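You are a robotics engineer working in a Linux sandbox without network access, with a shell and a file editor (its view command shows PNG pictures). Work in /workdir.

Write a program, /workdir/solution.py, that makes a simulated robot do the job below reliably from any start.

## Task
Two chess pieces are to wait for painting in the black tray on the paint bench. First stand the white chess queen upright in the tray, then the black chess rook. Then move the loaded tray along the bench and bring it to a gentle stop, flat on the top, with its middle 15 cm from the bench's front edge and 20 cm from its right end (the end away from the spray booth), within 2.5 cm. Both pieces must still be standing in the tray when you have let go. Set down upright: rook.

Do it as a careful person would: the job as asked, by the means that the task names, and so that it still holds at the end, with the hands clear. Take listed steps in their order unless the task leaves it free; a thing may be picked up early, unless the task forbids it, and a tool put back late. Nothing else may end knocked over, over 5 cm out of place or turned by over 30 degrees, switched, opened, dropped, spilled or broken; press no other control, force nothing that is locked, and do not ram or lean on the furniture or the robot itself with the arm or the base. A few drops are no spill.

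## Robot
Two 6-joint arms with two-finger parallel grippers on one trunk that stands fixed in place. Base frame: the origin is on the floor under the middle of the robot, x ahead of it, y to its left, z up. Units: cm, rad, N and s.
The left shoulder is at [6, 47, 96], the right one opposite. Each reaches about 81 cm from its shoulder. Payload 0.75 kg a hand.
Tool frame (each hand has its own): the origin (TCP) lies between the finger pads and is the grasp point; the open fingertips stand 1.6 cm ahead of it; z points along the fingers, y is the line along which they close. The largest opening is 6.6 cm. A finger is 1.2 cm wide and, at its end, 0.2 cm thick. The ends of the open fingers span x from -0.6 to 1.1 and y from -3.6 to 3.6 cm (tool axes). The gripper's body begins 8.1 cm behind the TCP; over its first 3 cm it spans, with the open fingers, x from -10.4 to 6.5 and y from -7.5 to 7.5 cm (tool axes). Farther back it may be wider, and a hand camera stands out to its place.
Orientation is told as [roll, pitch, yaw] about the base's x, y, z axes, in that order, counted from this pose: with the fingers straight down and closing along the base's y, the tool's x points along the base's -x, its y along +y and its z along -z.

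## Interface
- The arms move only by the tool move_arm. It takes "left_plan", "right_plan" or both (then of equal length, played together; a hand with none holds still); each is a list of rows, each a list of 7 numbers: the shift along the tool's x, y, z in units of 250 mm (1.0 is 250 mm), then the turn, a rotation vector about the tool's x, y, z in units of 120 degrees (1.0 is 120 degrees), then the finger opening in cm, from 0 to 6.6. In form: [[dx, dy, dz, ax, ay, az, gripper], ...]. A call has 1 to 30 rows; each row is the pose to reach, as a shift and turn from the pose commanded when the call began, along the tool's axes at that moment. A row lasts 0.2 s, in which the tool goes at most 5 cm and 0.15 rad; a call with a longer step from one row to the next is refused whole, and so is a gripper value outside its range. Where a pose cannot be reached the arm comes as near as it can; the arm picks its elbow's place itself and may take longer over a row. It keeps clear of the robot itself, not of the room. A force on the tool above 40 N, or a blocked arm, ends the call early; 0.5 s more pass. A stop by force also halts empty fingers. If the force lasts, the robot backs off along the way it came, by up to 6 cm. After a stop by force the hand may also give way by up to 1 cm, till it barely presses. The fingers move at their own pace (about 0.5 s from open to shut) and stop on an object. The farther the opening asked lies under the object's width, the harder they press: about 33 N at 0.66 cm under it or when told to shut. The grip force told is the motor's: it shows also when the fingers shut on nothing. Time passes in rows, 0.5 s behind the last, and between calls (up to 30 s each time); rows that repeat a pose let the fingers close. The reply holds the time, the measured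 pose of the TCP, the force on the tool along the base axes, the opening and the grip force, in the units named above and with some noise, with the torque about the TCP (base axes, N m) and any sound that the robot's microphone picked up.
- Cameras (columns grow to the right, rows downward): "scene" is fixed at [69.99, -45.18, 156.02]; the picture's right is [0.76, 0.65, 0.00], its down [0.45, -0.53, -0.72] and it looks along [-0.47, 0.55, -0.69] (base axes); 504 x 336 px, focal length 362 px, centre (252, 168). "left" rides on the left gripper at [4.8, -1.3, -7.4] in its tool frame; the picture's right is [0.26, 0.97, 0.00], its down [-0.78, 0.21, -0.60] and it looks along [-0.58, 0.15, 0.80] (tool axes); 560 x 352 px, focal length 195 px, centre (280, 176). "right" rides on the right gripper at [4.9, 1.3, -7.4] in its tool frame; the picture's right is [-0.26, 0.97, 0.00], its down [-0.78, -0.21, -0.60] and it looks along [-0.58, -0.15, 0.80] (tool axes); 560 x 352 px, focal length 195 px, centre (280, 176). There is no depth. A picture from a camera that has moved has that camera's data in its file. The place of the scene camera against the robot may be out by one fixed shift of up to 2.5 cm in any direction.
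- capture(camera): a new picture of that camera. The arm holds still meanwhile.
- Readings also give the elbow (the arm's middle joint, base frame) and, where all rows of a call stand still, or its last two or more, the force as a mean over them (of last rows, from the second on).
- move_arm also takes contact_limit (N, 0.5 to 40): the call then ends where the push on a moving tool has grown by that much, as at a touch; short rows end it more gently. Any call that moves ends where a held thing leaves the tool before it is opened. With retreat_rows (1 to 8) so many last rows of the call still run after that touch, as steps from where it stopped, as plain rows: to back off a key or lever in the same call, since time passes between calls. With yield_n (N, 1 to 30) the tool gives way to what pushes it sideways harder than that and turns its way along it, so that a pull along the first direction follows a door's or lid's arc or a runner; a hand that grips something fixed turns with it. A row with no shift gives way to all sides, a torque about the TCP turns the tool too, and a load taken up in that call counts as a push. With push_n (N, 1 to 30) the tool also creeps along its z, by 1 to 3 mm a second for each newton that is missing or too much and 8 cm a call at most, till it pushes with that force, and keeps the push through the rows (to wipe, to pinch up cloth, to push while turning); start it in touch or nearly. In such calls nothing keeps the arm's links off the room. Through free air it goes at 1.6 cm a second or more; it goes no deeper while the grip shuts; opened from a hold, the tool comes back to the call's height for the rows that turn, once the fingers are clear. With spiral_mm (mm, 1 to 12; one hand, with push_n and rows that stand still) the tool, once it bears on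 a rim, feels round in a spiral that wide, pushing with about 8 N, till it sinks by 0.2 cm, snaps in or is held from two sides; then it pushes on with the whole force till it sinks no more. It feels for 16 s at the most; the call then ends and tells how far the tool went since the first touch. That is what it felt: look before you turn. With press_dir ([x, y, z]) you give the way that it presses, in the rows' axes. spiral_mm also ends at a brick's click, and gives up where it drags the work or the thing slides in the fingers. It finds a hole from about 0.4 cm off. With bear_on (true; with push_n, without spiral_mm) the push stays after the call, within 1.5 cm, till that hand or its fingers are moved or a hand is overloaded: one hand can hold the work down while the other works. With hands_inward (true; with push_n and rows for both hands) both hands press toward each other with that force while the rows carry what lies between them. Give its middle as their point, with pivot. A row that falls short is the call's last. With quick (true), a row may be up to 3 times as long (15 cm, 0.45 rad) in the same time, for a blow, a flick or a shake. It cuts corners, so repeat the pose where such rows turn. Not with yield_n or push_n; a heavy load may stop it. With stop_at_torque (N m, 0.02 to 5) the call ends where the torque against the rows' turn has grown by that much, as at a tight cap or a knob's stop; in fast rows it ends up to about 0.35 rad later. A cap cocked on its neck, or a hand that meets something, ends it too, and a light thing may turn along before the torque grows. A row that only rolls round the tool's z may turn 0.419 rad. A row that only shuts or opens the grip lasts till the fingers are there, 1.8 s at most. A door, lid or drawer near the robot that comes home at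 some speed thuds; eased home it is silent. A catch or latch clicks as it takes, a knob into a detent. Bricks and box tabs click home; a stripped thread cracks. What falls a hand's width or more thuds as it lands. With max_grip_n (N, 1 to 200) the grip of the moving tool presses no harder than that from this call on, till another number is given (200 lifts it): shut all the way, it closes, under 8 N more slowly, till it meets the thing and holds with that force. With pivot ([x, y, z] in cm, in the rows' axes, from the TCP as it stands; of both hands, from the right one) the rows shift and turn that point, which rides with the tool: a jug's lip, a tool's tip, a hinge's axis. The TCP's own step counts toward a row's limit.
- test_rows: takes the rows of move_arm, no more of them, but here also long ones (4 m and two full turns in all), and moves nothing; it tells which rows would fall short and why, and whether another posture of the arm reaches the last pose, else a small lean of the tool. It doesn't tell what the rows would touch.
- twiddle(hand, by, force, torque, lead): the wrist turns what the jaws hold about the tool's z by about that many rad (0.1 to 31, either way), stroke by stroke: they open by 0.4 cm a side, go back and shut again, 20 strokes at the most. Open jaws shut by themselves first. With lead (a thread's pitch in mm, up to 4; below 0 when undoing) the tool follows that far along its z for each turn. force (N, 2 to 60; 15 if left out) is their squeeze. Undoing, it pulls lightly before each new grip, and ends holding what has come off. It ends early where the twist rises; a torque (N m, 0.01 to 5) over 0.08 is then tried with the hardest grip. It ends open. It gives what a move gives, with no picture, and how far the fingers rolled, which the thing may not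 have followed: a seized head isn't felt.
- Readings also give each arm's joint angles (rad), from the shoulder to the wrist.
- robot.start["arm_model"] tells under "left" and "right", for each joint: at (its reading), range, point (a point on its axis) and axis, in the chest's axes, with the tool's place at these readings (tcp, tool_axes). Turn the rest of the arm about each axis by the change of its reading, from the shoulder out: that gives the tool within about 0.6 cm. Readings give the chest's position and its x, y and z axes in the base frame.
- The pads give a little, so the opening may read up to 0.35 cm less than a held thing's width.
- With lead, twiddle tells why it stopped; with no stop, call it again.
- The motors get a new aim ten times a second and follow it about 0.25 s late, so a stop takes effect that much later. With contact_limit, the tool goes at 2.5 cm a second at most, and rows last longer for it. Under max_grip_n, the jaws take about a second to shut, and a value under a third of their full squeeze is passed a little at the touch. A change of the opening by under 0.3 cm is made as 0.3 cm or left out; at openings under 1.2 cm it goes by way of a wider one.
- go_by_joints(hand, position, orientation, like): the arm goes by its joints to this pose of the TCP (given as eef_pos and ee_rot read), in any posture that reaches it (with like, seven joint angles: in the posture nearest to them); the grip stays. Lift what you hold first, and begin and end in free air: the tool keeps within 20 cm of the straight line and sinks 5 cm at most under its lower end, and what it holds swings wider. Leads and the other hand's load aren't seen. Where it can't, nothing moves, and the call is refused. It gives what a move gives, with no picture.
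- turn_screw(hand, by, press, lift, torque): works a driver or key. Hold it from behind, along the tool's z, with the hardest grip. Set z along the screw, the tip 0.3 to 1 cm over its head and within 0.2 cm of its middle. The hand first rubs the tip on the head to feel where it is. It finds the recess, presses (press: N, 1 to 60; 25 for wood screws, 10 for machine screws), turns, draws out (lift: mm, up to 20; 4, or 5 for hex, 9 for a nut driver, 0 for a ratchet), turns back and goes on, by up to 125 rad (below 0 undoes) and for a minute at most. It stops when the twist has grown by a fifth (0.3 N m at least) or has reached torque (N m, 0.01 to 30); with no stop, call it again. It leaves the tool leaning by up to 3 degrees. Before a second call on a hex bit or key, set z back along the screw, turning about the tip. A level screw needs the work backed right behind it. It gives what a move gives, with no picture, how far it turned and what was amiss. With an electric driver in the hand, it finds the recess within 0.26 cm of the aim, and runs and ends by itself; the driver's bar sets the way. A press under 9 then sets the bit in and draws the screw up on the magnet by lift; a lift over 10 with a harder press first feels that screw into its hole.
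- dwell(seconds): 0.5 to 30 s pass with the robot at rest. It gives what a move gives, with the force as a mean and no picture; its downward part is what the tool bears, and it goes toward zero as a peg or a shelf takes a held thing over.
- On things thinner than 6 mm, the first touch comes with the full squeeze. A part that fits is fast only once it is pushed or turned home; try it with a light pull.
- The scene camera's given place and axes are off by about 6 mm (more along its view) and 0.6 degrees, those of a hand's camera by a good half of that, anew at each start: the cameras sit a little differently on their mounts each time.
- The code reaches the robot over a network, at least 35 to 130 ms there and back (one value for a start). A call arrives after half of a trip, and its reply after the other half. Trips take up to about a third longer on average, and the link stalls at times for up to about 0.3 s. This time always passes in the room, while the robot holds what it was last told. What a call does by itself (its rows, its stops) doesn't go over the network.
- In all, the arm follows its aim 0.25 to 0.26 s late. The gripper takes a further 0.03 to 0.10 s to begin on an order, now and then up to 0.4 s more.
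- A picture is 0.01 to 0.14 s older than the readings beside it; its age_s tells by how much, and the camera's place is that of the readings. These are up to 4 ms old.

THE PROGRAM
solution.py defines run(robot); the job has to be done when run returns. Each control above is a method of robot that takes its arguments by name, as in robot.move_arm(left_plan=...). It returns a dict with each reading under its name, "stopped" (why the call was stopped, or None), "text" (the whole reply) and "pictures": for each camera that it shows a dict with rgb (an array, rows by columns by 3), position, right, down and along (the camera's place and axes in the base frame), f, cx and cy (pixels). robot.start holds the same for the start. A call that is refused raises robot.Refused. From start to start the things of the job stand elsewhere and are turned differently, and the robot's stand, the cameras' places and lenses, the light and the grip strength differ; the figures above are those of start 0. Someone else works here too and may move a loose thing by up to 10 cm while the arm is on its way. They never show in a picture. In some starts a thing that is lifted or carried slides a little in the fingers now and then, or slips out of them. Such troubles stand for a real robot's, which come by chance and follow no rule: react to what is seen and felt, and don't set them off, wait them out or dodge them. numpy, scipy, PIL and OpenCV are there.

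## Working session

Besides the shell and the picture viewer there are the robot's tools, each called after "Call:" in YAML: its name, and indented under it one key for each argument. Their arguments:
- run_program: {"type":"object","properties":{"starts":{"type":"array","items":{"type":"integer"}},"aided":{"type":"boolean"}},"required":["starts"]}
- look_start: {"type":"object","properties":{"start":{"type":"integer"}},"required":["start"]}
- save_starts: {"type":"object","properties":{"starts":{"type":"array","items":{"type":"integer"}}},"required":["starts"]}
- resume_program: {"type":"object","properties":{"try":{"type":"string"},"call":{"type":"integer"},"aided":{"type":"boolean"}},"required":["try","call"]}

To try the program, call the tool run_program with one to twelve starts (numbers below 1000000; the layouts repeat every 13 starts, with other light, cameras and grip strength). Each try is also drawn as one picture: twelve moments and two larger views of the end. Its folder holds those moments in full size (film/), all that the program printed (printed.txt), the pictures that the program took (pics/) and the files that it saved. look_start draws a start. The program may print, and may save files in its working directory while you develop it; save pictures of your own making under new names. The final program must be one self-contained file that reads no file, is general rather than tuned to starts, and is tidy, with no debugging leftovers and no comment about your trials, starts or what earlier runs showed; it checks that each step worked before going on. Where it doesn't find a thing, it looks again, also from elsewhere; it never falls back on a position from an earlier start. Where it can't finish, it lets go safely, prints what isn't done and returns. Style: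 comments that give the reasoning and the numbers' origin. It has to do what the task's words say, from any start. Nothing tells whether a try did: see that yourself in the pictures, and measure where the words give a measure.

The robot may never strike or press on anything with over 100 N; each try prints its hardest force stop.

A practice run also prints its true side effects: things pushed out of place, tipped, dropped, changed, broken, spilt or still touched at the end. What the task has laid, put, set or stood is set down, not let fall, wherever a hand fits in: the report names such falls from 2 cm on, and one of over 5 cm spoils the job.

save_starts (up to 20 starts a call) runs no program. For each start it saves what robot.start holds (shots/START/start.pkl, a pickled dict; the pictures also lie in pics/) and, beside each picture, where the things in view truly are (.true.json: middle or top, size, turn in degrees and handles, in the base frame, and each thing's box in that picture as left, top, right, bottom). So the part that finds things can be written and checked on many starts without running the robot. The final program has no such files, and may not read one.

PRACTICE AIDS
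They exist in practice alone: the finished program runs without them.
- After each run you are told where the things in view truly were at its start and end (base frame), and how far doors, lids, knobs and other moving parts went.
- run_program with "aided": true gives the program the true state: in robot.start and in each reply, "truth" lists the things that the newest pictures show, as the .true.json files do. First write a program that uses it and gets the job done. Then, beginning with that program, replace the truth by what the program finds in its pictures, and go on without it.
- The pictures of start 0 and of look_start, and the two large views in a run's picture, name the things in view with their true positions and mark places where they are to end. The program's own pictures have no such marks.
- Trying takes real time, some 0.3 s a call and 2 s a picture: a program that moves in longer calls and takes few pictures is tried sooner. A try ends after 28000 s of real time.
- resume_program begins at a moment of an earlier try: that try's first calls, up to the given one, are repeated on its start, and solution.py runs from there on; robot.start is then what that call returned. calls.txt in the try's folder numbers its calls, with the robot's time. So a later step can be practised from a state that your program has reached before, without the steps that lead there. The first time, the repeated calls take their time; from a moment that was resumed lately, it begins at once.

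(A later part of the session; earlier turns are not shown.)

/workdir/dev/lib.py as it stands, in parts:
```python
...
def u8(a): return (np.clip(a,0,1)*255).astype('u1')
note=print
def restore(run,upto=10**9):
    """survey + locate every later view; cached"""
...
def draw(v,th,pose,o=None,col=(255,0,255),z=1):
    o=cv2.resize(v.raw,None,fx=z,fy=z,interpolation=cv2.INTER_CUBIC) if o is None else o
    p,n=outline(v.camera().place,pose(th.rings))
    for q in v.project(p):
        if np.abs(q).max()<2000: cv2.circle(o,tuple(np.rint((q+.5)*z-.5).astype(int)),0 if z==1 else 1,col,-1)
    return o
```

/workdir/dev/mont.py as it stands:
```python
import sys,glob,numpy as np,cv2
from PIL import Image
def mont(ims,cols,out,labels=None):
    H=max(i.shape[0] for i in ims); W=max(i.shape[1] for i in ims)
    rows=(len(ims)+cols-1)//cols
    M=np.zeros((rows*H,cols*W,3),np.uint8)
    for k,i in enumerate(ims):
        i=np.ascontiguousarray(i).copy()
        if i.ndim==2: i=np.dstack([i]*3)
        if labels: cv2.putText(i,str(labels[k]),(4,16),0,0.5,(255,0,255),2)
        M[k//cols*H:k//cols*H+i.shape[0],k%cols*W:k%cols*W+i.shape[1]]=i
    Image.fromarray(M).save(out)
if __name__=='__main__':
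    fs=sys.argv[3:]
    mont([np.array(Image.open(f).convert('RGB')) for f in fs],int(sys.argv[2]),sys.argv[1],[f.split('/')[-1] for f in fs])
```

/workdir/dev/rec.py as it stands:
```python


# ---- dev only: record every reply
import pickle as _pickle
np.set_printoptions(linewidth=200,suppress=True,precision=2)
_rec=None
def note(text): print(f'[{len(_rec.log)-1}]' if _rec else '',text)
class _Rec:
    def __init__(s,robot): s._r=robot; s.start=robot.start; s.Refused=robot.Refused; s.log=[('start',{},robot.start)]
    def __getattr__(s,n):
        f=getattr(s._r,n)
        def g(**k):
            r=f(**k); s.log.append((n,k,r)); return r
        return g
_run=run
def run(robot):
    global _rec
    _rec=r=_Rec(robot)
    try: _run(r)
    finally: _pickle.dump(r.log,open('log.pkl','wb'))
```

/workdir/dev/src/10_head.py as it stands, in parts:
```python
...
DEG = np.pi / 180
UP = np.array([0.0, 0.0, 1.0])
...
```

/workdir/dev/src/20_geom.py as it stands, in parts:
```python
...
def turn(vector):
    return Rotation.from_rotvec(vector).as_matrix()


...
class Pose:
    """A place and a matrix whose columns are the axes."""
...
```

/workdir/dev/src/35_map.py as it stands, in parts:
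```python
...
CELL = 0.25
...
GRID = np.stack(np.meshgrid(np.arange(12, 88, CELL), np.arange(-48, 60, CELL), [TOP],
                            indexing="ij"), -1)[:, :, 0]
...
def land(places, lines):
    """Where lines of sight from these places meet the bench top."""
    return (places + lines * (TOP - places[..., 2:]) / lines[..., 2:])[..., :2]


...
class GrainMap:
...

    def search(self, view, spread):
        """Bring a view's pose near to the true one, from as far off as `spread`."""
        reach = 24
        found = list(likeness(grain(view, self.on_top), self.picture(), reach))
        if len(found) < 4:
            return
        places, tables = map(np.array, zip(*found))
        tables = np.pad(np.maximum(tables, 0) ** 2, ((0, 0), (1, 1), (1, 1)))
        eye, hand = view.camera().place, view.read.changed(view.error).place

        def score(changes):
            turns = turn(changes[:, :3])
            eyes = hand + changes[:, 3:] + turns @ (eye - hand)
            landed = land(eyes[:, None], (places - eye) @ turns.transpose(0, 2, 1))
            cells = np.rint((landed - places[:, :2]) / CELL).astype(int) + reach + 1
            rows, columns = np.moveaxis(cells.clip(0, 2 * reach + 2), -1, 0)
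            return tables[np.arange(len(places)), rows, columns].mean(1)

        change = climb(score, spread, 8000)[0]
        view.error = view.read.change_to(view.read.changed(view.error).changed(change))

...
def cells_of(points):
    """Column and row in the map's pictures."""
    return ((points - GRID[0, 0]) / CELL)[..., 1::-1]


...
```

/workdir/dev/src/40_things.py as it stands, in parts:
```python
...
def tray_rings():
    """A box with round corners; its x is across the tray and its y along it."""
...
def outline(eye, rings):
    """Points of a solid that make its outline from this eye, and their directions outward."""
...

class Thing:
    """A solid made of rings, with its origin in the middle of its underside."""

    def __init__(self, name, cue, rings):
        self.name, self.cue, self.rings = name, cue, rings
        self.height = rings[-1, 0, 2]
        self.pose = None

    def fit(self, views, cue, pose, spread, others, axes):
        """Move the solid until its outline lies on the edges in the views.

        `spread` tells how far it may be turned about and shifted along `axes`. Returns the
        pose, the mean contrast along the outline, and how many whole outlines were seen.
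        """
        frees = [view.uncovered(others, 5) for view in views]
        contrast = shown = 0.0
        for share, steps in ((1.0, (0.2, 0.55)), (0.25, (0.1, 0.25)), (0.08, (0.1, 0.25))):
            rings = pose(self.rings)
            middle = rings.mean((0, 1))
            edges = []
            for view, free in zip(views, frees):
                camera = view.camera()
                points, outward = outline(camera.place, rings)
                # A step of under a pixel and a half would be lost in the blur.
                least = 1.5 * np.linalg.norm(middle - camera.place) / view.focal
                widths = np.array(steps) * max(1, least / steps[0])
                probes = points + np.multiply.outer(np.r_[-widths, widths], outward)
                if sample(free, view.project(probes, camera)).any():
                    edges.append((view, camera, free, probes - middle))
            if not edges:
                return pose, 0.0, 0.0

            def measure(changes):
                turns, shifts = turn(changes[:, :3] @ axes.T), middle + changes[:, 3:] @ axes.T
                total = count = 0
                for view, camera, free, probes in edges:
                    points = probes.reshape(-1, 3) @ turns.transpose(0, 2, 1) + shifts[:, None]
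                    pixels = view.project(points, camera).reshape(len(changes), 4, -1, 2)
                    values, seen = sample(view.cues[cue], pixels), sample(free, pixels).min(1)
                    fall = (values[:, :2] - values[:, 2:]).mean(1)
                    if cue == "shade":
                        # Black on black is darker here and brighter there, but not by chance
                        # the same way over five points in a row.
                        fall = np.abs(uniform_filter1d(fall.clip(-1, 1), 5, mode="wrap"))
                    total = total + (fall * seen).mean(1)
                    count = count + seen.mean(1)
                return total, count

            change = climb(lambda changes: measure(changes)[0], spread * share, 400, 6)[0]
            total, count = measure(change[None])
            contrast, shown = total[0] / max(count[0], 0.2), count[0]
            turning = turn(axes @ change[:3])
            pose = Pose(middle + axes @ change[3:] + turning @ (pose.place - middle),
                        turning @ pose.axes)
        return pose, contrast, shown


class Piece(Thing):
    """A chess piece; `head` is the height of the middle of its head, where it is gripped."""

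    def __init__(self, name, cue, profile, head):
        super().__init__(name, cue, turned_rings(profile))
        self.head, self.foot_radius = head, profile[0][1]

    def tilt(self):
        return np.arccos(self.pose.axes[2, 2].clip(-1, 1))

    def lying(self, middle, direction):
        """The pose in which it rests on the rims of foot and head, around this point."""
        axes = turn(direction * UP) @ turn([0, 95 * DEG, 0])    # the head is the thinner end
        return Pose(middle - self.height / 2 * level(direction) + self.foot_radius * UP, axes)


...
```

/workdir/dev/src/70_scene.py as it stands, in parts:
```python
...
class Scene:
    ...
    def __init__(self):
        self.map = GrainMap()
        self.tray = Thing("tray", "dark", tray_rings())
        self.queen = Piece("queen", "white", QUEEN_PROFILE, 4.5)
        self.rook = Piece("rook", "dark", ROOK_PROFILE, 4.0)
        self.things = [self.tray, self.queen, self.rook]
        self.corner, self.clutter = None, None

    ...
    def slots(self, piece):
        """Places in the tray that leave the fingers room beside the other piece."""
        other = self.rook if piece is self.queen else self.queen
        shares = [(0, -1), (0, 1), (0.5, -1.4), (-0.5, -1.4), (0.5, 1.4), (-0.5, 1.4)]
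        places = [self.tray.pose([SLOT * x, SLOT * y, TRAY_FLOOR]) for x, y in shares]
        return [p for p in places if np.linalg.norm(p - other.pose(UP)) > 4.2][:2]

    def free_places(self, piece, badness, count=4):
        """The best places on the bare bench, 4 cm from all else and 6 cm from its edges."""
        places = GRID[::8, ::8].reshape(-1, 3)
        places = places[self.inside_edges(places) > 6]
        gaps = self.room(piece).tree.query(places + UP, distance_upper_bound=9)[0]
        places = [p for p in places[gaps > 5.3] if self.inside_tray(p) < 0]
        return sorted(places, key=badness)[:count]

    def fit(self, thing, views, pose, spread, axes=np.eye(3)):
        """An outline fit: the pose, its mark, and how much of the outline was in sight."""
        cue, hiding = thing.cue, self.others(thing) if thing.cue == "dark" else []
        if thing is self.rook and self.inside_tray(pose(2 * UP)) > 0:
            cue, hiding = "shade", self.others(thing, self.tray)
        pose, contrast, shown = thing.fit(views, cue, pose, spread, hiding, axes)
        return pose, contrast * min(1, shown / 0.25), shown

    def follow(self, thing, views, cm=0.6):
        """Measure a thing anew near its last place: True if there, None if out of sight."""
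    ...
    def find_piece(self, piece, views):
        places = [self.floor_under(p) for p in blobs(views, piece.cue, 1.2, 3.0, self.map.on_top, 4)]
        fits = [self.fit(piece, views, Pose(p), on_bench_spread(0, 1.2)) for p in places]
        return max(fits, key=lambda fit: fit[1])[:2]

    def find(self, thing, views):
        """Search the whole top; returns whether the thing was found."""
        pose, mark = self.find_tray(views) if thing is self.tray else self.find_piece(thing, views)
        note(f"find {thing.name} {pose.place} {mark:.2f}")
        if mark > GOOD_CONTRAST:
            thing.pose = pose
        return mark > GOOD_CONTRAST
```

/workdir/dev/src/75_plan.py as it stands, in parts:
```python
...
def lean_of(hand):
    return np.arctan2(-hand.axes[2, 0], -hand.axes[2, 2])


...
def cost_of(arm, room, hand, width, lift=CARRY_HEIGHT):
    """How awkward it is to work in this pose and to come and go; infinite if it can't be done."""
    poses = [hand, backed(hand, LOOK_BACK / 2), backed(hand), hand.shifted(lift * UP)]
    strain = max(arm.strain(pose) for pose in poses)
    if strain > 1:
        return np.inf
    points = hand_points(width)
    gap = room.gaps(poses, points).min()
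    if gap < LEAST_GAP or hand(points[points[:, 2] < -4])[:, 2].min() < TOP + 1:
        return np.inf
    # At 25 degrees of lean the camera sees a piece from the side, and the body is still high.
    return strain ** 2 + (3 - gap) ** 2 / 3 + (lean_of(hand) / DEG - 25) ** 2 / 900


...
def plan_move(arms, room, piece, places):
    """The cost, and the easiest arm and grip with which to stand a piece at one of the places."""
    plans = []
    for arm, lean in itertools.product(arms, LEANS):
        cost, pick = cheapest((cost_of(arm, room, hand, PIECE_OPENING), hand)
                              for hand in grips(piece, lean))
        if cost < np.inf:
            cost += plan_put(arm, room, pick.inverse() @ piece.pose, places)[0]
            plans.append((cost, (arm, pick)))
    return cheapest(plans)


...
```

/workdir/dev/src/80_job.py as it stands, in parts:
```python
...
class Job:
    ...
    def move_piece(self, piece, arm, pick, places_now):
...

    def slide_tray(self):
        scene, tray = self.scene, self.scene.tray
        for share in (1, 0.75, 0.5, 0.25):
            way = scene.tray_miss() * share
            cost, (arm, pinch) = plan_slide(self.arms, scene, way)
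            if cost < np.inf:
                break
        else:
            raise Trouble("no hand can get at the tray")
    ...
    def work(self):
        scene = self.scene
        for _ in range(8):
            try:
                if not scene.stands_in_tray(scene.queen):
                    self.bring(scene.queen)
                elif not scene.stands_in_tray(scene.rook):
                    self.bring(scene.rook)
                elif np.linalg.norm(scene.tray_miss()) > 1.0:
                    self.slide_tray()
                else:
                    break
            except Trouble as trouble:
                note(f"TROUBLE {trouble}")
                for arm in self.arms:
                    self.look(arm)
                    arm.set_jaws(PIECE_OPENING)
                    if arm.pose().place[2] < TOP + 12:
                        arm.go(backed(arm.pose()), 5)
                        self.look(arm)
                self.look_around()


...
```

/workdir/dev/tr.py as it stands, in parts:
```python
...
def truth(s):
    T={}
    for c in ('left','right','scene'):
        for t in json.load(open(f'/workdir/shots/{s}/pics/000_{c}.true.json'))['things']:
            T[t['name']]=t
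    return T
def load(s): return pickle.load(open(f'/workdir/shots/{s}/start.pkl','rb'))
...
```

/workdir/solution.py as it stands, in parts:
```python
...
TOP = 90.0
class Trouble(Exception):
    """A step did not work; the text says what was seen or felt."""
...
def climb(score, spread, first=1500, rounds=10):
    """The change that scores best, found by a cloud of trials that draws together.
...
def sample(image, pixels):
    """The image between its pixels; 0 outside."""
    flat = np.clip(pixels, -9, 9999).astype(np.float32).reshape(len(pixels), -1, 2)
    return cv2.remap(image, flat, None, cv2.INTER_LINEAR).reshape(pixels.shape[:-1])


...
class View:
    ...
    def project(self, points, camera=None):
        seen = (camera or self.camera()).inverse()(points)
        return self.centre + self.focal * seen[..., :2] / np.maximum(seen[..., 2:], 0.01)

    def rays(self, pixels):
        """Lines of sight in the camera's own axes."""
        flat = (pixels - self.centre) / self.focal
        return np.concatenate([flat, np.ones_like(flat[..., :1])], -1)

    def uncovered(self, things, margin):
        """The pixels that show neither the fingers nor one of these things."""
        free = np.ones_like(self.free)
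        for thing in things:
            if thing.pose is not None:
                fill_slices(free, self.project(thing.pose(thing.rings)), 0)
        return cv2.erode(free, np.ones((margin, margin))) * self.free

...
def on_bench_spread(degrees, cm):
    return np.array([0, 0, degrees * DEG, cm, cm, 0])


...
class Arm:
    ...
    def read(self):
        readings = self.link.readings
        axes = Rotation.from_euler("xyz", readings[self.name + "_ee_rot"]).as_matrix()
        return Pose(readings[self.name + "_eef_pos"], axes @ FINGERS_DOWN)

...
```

Call:
run_program:
  starts: [0,4]
  aided: true

```text
start 0: the program ran to its end; ended at 141 s after 77 calls; force stops 0; side effects: none; picture: runs/009_start0/film.png
truly, at the start (base frame, cm): printed queen middle [25.6, 10.1, 92.9], turned -157.0 degrees; vat top [45.9, 12.9, 90.4], turned 90.0 degrees; printed rook middle [42.1, -10.7, 92.3], turned 168.0 degrees; resin vat middle [45.9, 12.9, 91.5], turned 90.0 degrees; paint bench front top top [38.5, 12.5, 90.0], turned -90.0 degrees; printed mount middle [40.5, -19.5, 91.0], turned 90.0 degrees; sponge middle [57.0, -10.0, 91.6]; paint bench second drawer middle [45.0, 7.3, 76.8], slid to 0.0 (shut 0.0, open 36.0)
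truly, at the end (base frame, cm): printed queen middle [39.7, -7.8, 93.3], turned -138.0 degrees; vat top [39.2, -4.9, 90.4], turned 92.0 degrees; printed rook middle [39.1, -2.4, 92.7], turned -176.0 degrees; resin vat middle [39.2, -4.9, 91.5], turned 92.0 degrees; paint bench front top top [38.5, 12.5, 90.0], turned -90.0 degrees; printed mount middle [40.5, -19.5, 91.0], turned 90.0 degrees; spray booth power switch middle [54.9, 57.0, 120.9], turned to -11.0 degrees (shut -11.0, open 11.0)
truly, parts that move: paint bench second drawer slides from 0 (shut) to 360 (open) mm: 0 at the start, 0 to 0 on the way, 0 at the end; spray booth power switch turns from -11 (shut) to 11 (open) degrees: -11 at the start, -11 to -11 on the way, -11 at the end; spray cleaner trigger turns from 0 (shut) to 20 (open) degrees: -0 at the start, -0 to -0 on the way, -0 at the end
[24] find tray [45.9  12.87 90.  ] 0.74
[24] find queen [25.59 10.05 90.  ] 0.79
[24] find rook [ 42.11 -10.68  90.  ] 0.81
[24] corner [ 24.25 -25.09  90.  ] 0.3
[24] direct cost 0.00
[24] plan queen left lean 25 head -60 strain 0.03
[27] follow queen [ 0.07 -0.04] 0.93 shown 1.00
[29] follow queen [-0.06  0.04] 0.92 shown 1.00
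[29] at pick [ 0.06  0.06 -0.03] F [0.6, -2.5, 7.7]
[33] in hand [-2.11 -1.17 -0.04] [-0.21  0.06  0.49] 0.87 width 1.82
[37] follow tray [-0.03  0.08] 0.70 shown 0.40
[38] above [-0.06 -0.05  1.59] F [3.4, -4.4, 6.6] w 1.82 strain 0.03
[39] touch [ 0.04 -0.11 -0.25] short 0.25 F [8.9, -7.4, 13.0] w 1.82 None
[42] follow queen [-0.   -0.03] 0.97 shown 1.00
[42] direct cost 1.68
[42] plan rook left lean 45 head -60 strain 0.48
[45] follow rook [-0.09  0.07] 0.79 shown 1.00
[47] follow rook [-0.04  0.04] 0.71 shown 1.00
[47] at pick [0.23 0.1  0.  ] F [-16.6, 22.9, -3.7]
[52] in hand [-15.08 -11.38   1.96] [ 0.56 -0.7  -0.38] 0.70 width 1.65
[57] follow tray [-0.13  0.  ] 0.67 shown 0.41
[58] above [-0.09 -0.17  1.25] F [3.0, -1.7, 6.7] w 1.65 strain 0.09
[59] touch [ 0.   -0.1   0.01] short 0.51 F [1.3, -1.4, 10.6] w 1.65 None
[62] follow rook [0.4  0.09] 0.63 shown 1.00
[62] slide left share 1 cost 1.75 lean 25 head 0 at [-0.49  7.65  3.05]
[65] follow tray [ 0.31 -0.12] 0.57 shown 0.43
[67] follow tray [-0.2  -0.02] 0.51 shown 0.33
[67] at pinch [ 0.01  0.15 -0.18]
[68] width 0.61
[70] slid [0.13 0.2  0.03] F [-10.8, 21.4, -3.7] w 0.59
[70] follow tray [0.26 0.29] 0.31 shown 0.19
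[71] touch [ 0.04 -0.16 -0.26] short 0.24 F [4.3, -7.4, 12.5] w 0.61 None
[72] touch [ 0.05 -0.15 -0.27] short 0.63 F [6.6, -12.3, 18.5] w 0.59 None
[75] follow tray [0.06 0.2 ] 0.58 shown 0.42
[75] follow queen [0.23 0.06] 0.89 shown 0.50
[75] follow rook [-0.6   0.41] 0.72 shown 0.65

start 4: the program ran to its end; ended at 577 s after 325 calls; force stops 0; side effects: none; picture: runs/009_start4/film.png
truly, at the start (base frame, cm): printed queen middle [50.4, -11.2, 92.9], turned 128.0 degrees; vat top [49.6, 12.4, 90.4], turned 90.0 degrees; printed rook middle [63.0, -6.3, 92.3], turned 163.0 degrees; resin vat middle [49.6, 12.4, 91.5], turned 90.0 degrees; paint bench front top top [48.5, 7.5, 90.0], turned -90.0 degrees; printed mount middle [60.2, -24.5, 91.0], turned 90.0 degrees; sponge middle [67.0, -15.0, 91.6]
truly, at the end (base frame, cm): printed queen middle [50.4, -11.2, 92.9], turned 128.0 degrees; vat top [49.6, 12.4, 90.4], turned 90.0 degrees; printed rook middle [63.0, -6.3, 92.3], turned 163.0 degrees; resin vat middle [49.6, 12.4, 91.5], turned 90.0 degrees; paint bench front top top [48.5, 7.5, 90.0], turned -90.0 degrees; printed mount middle [60.2, -24.5, 91.0], turned 90.0 degrees
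truly, parts that move: paint bench second drawer slides from 0 (shut) to 360 (open) mm: 0 at the start, 0 to 0 on the way, 0 at the end; spray booth power switch turns from -11 (shut) to 11 (open) degrees: -11 at the start, -11 to -11 on the way, -11 at the end; spray cleaner trigger turns from 0 (shut) to 20 (open) degrees: -0 at the start, -0 to -0 on the way, -0 at the end
.00
[135] follow rook [-0.01  0.01] 0.70 shown 6.89
[135] direct cost 3.06
[135] plan queen right lean 55 head 45 strain 0.08
[138] look right agree 105 d [-1.02 -0.01 -2.14] [ 0.5  -0.71  0.37]
[138] follow queen [0.12 0.1 ] 0.90 shown 1.00
[142] follow queen [0.09 0.1 ] 0.42 shown 1.00
[142] TROUBLE the queen is not where it was
[165] look right agree 150 d [0.67 0.73 2.33] [-0.69  0.81 -0.47]
[174] follow tray [-0.    0.01] 0.75 shown 5.78
[174] follow queen [-0.1  -0.11] 0.89 shown 6.96
[174] follow rook [0. 0.] 0.69 shown 6.90
[174] direct cost 3.06
[174] plan queen right lean 55 head 45 strain 0.08
[177] look right agree 106 d [-0.94 -0.07 -2.07] [ 0.5  -0.65  0.38]
[177] follow queen [0.11 0.12] 0.90 shown 1.00
[179] follow queen [0.1  0.08] 0.42 shown 1.00
[179] TROUBLE the queen is not where it was
[202] look right agree 153 d [0.65 0.69 2.31] [-0.69  0.79 -0.46]
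[211] follow tray [-0.02  0.03] 0.75 shown 5.83
[211] follow queen [-0.11 -0.11] 0.88 shown 7.00
[211] follow rook [-0.01 -0.02] 0.70 shown 6.89
[211] direct cost 3.06
[211] plan queen right lean 55 head 45 strain 0.08
[214] look right agree 107 d [-0.96 -0.07 -2.17] [ 0.49 -0.68  0.39]
[214] follow queen [0.07 0.08] 0.90 shown 1.00
[216] follow queen [0.14 0.16] 0.39 shown 1.00
[216] TROUBLE the queen is not where it was
[239] look right agree 156 d [0.69 0.7  2.41] [-0.68  0.83 -0.48]
[248] follow tray [-0.01 -0.01] 0.75 shown 5.83
[248] follow queen [-0.06 -0.08] 0.88 shown 6.99
[248] follow rook [0.02 0.02] 0.69 shown 6.90
[248] direct cost 3.05
[248] plan queen right lean 55 head 45 strain 0.08
[251] look right agree 105 d [-0.99 -0.05 -2.21] [ 0.51 -0.65  0.41]
[251] follow queen [0.07 0.1 ] 0.91 shown 1.00
[253] follow queen [0.11 0.09] 0.44 shown 1.00
[253] TROUBLE the queen is not where it was
[276] look right agree 156 d [0.62 0.75 2.37] [-0.69  0.79 -0.44]
[285] follow tray [0.02 0.01] 0.75 shown 5.84
[285] follow queen [-0.08 -0.1 ] 0.89 shown 6.95
[285] follow rook [ 0.02 -0.01] 0.69 shown 6.90
[285] direct cost 3.07
[285] plan queen right lean 55 head 45 strain 0.08
[288] look right agree 103 d [-0.96 -0.01 -2.13] [ 0.51 -0.65  0.4 ]
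[288] follow queen [0.11 0.12] 0.90 shown 1.00
[290] follow queen [0.15 0.11] 0.37 shown 1.00
[290] TROUBLE the queen is not where it was
[313] look right agree 158 d [0.64 0.74 2.36] [-0.68  0.8  -0.52]
[322] follow tray [-0.03 -0.01] 0.75 shown 5.76
[322] follow queen [-0.1 -0.1] 0.89 shown 6.92
[322] follow rook [-0.02  0.  ] 0.69 shown 6.90
```

```bash
cd /workdir/dev; python - <<'EOF'
from lib import *
L,sc,V,S=restore('009_start4',33)
ims=[]
for i in sorted(V)[-2:]:
    v=V[i]; ims+=[v.raw]
v=V[sorted(V)[-2]] if 0 else v
ims.append(u8(np.dstack([v.cues['dark'],v.cues['top'],v.cues['white']])*v.free[...,None]))
L,sc,V,S=restore('009_start0')
for i in (37,62,65,67,70,75):
    v=V[i]; t=v.truth['resin vat']; p=Pose(t['centre'][:2]+[90],turn((t['yaw']-90)*DEG*UP)); ims.append(draw(v,sc.tray,p))
mont(ims,3,'m1.png')
EOF
```

```text
(no output)
```

View /workdir/dev/m1.png

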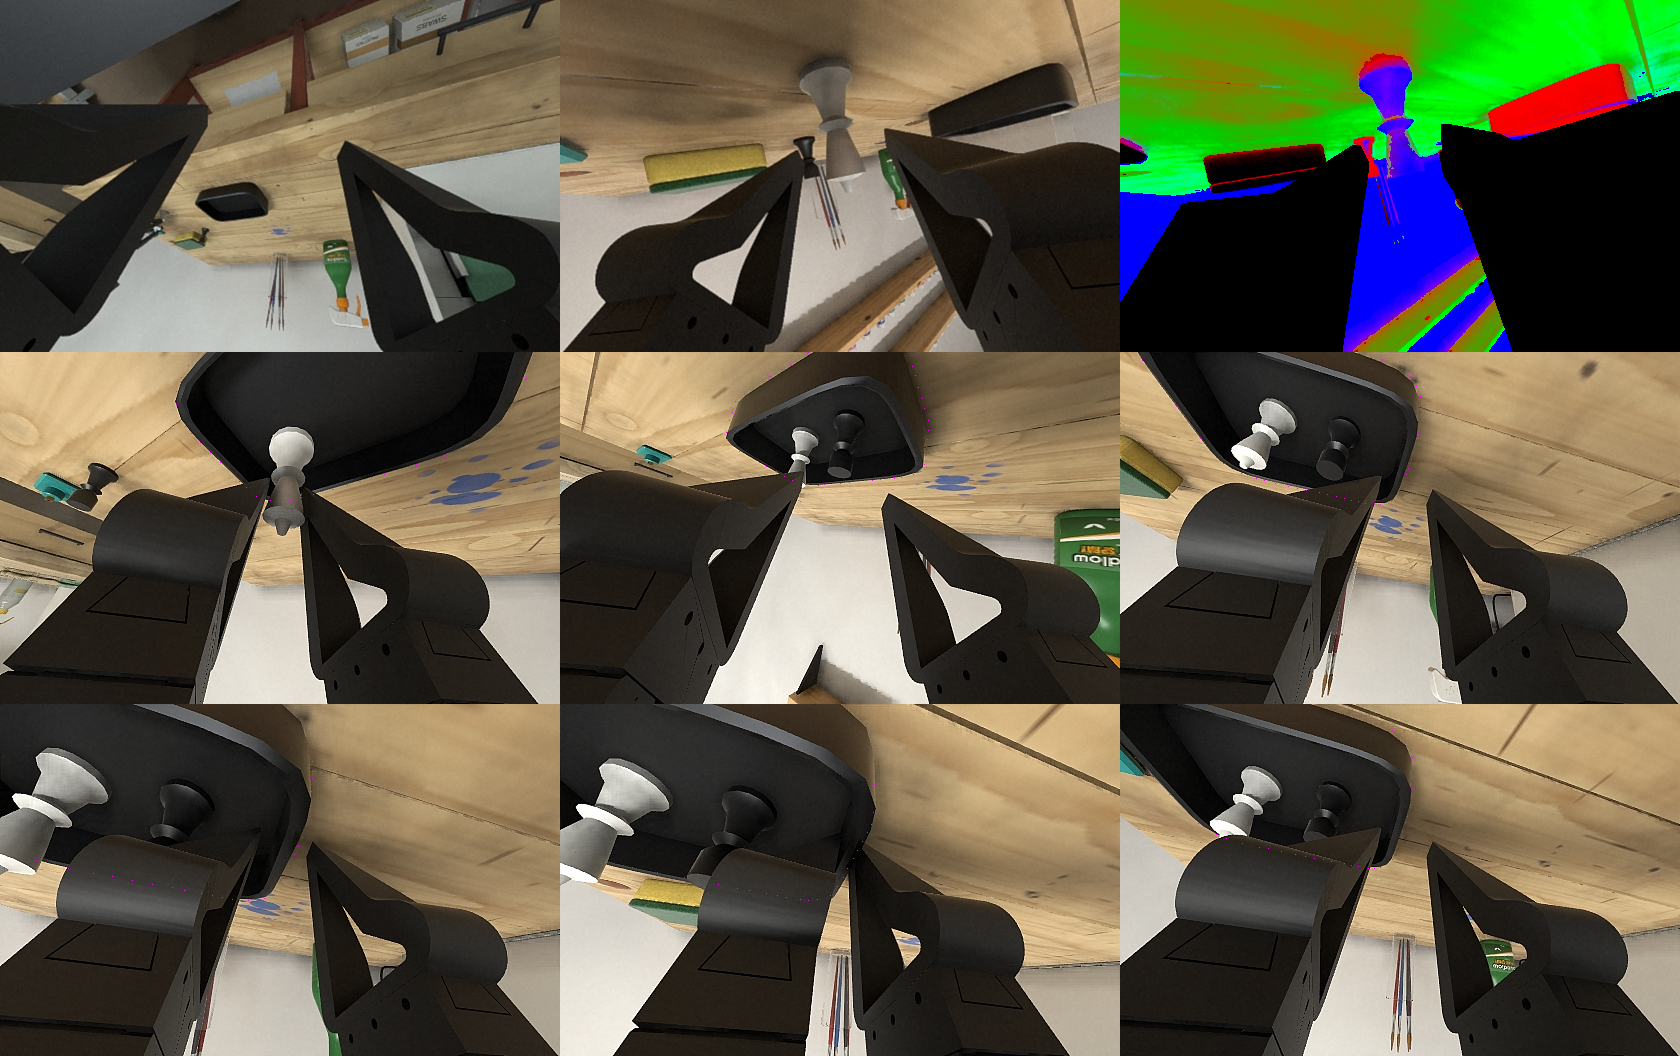

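```bash
cd /workdir/dev; python - <<'EOF'
s=open('src/40_things.py').read()
a=s.index("class Thing:"); b=s.index("class Piece(Thing)")
s=s[:a]+'''class Thing:
    """A solid made of rings, with its origin in the middle of its underside."""

    def __init__(self, name, cue, rings):
        self.name, self.cue, self.rings = name, cue, rings
        self.height = rings[-1, 0, 2]
        self.pose = None

    def edges(self, eye, pose):
        """Points on its edges, their directions outward, and how many make the outline."""
        points, outward = outline(eye, pose(self.rings))
        return points, outward, len(points)

    def fit(self, frees, cue, pose, spread, axes):
        """Move the solid until its edges lie on those of the cue in the views.

        `frees` holds each view's usable pixels; `spread` tells how far the solid may be turned
        about and shifted along `axes`. Returns the pose, the mean contrast along the outline,
        and how many whole outlines were in sight.
        """
        for share, steps in ((1.0, (0.2, 0.55)), (0.25, (0.1, 0.25)), (0.08, (0.1, 0.25))):
            middle, sights = pose(self.height / 2 * UP), []
            for view, free in frees.items():
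                camera = view.camera()
                points, outward, length = self.edges(camera.place, pose)
                # A step of under a pixel and a half would be lost in the blur.
                least = 1.5 * np.linalg.norm(middle - camera.place) / view.focal
                widths = np.array(steps) * max(1, least / steps[0])
                probes = points + np.multiply.outer(np.r_[-widths, widths], outward)
                if sample(free, view.project(probes, camera)).any():
                    sights.append((view, camera, probes.reshape(-1, 3) - middle, length))
            if not sights:
                return pose, 0.0, 0.0

            def measure(changes):
                turns, shifts = turn(changes[:, :3] @ axes.T), middle + changes[:, 3:] @ axes.T
                total = shown = 0
                for view, camera, probes, length in sights:
                    points = probes @ turns.transpose(0, 2, 1) + shifts[:, None]
                    pixels = view.project(points, camera).reshape(len(changes), 4, -1, 2)
                    values, seen = sample(view.cues[cue], pixels), sample(frees[view], pixels).min(1)
                    fall = (values[:, :2] - values[:, 2:]).mean(1)
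                    if cue == "shade":
                        # Black on black is darker here and brighter there, but not by chance
                        # the same way over five points in a row.
                        fall = np.abs(uniform_filter1d(fall.clip(-1, 1), 5, mode="wrap"))
                    total = total + (fall * seen).sum(1) / length
                    shown = shown + seen[:, :length].mean(1)
                return total, shown

            change = climb(lambda changes: measure(changes)[0], spread * share, 400, 6)[0]
            turning = turn(axes @ change[:3])
            pose = Pose(middle + axes @ change[3:] + turning @ (pose.place - middle),
                        turning @ pose.axes)
        (total,), (shown,) = measure(change[None])
        return pose, total / max(shown, 0.2), shown


class Tray(Thing):
    def __init__(self):
        super().__init__("tray", "dark", tray_rings())

    def edges(self, eye, pose):
        """A wall seen at a slant mirrors the wood; the black then begins at its rim instead."""
        points, outward, length = super().edges(eye, pose)
        rim, rim_outward = outline(eye, pose(self.rings[[-1, -1]]))
        near = cKDTree(points).query(rim)[0] > 1.0
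        return np.vstack([points, rim[near]]), np.vstack([outward, rim_outward[near]]), length


'''+s[b:]
open('src/40_things.py','w').write(s)
s=open('src/70_scene.py').read()
s=s.replace('Thing("tray", "dark", tray_rings())','Tray()')
s=s.replace('''        pose, contrast, shown = thing.fit(views, cue, pose, spread, hiding, axes)
''','''        frees = {view: view.uncovered(hiding, 5) * self.map.backdrop(view) for view in views}
        pose, contrast, shown = thing.fit(frees, cue, pose, spread, axes)
''')
open('src/70_scene.py','w').write(s)
s=open('src/35_map.py').read()
s=s.replace('''    def search(self, view, spread):''','''    def backdrop(self, view):
        """The pixels that have the top behind them; against wall or floor no outline is sure."""
        camera = view.camera()
        pixels = np.dstack(np.indices(view.free.shape)[::-1])[::4, ::4] + 1.5
        lines = view.rays(pixels) @ camera.axes.T
        lines[..., 2] = np.minimum(lines[..., 2], -0.01)
        top = cv2.dilate(self.on_top.astype(np.float32), np.ones((7, 7)))
        return cv2.resize(sample(top, cells_of(land(camera.place, lines))), view.free.shape[::-1])

    def search(self, view, spread):''')
s=s.replace("return ((points - GRID[0, 0]) / CELL)[..., 1::-1]","return (points[..., 1::-1] - GRID[0, 0, 1::-1]) / CELL")
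open('src/35_map.py','w').write(s)
s=open('src/75_plan.py').read()
s=s.replace('''    return strain ** 2 + (3 - gap) ** 2 / 3 + (lean_of(hand) / DEG - 25) ** 2 / 900
''','''    off = abs(lean_of(hand) / DEG - 25)
    return strain ** 2 + (3 - gap) ** 2 / 3 + (off / 40) ** 2 + (off / 27) ** 6
''')
open('src/75_plan.py','w').write(s)
s=open('src/80_job.py').read()
a=s.index("        if cost < np.inf:\n            return self.move_piece"); b=s.index("    def slide_tray")
s=s[:a]+'''        if cost > 2.5:
            places = scene.free_places(piece, lambda place: max(
                np.linalg.norm(place - arm.shoulder) for arm in self.arms))
            relay_cost, relay = plan_move(self.arms, room, piece, places)
            note(f"relay cost {relay_cost:.2f} {places[0]}")
            if relay_cost + 1.5 < cost:
                return self.move_piece(piece, *relay, lambda: places)
        if cost == np.inf:
            raise Trouble(f"no hand can get at the {piece.name}")
        self.move_piece(piece, *plan, lambda: scene.slots(piece))

'''+s[b:]
s=s.replace("for _ in range(8):","for _ in range(6):")
open('src/80_job.py','w').write(s)
s=open('rec.py').read()
s=s.replace("def note(text): print(f'[{len(_rec.log)-1}]' if _rec else '',text)","def note(text):\n    t=f'[{len(_rec.log)-1}] {text}'; open('notes.txt','a').write(t+'\\n')\n    if text.startswith('TROUBLE'): print(t[:150])")
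open('rec.py','w').write(s)
EOF
python - <<'EOF'
import sys; sys.path.insert(0,'/workdir/dev')
from lib import *
L,sc,V,S=restore('009_start0')
for i in (37,57,62,65,67,70,75):
    v=V[i]; t=v.truth['resin vat']; sc.tray.pose=Pose(t['centre'][:2]+[90],turn((t['yaw']-90)*DEG*UP)); t0=time.time(); sc.follow(sc.tray,[v])
print(time.time()-t0)
for th in sc.things: th.pose=None
for th in sc.things: t0=time.time(); sc.find(th,S); print(time.time()-t0)
L,sc,V,S=restore('009_start4',33)
for th in sc.things: sc.find(th,S)
for i in sorted(V)[-2:]: sc.follow(sc.queen,[V[i]])
EOF
cat src/*.py rec.py > ../solution.py
```

```text
follow tray [-0.04  0.04] 0.66 shown 0.44
follow tray [-0.1   0.02] 0.56 shown 0.53
follow tray [ 0.2  -0.15] 0.64 shown 0.74
follow tray [ 0.33 -0.07] 0.78 shown 0.43
follow tray [ 0.09 -0.14] 0.71 shown 0.32
follow tray [0.45 0.68] 0.69 shown 0.25
follow tray [ 0.34 -0.08] 0.73 shown 0.43
0.07068824768066406
find tray [45.94 12.88 90.  ] 0.78
2.3559515476226807
find queen [25.63 10.04 90.  ] 0.87
0.9646139144897461
find rook [ 42.11 -10.68  90.  ] 0.81
1.1167044639587402
find tray [49.9  12.66 90.  ] 0.81
find queen [ 50.52 -10.97  90.  ] 0.87
find rook [52.83  4.98 90.4 ] 0.70
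follow queen [ 0.71 -0.24] 0.64 shown 0.53
follow queen [-0.5   0.42] 0.66 shown 0.69
```

```bash
cd /workdir/dev; python - <<'EOF'
s=open('src/70_scene.py').read()
s=s.replace('''        fits = [self.fit(piece, views, Pose(p), on_bench_spread(0, 1.2)) for p in places]
''','''        places = [p for p in places if piece is self.queen or p[2] == TOP] or places
        fits = [self.fit(piece, views, Pose(p), on_bench_spread(0, 1.2)) for p in places]
''')
open('src/70_scene.py','w').write(s)
EOF
cat src/*.py rec.py > ../solution.py
cat > ev.py <<'EOF'
"""summarise runs from the truth in their logs"""
import sys,glob,pickle,numpy as np,re
def ev(d,verbose=False):
    L=pickle.load(open(d+'/log.pkl','rb')); last={}; ev=[]
    for i,(n,k,r) in enumerate(L):
        if r.get('stopped'): ev.append(f'[{i}] STOP {r["stopped"][:90]}')
        if n not in('capture','start'): continue
        for t in r.get('truth',[]):
            nm=t['name']
            if 'centre' in t and nm in last:
                dd=np.array(t['centre'])-last[nm]['centre']
                if (np.linalg.norm(dd)>0.45 or abs(t.get('tilt',0)-last[nm].get('tilt',0))>2) and (verbose or nm not in('printed queen','printed rook','resin vat') or t.get('tilt',0)>4): ev.append(f'[{i}] {nm} -> {t["centre"]} tilt {t.get("tilt")}')
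            last[nm]=t
    print(d.split('/')[-1],len(L),'; '.join(ev))
if __name__=='__main__':
    for d in sorted(glob.glob(f'/workdir/runs/{sys.argv[1]}*')): ev(d,len(sys.argv)>2)
EOF
```

```text
(no output)
```

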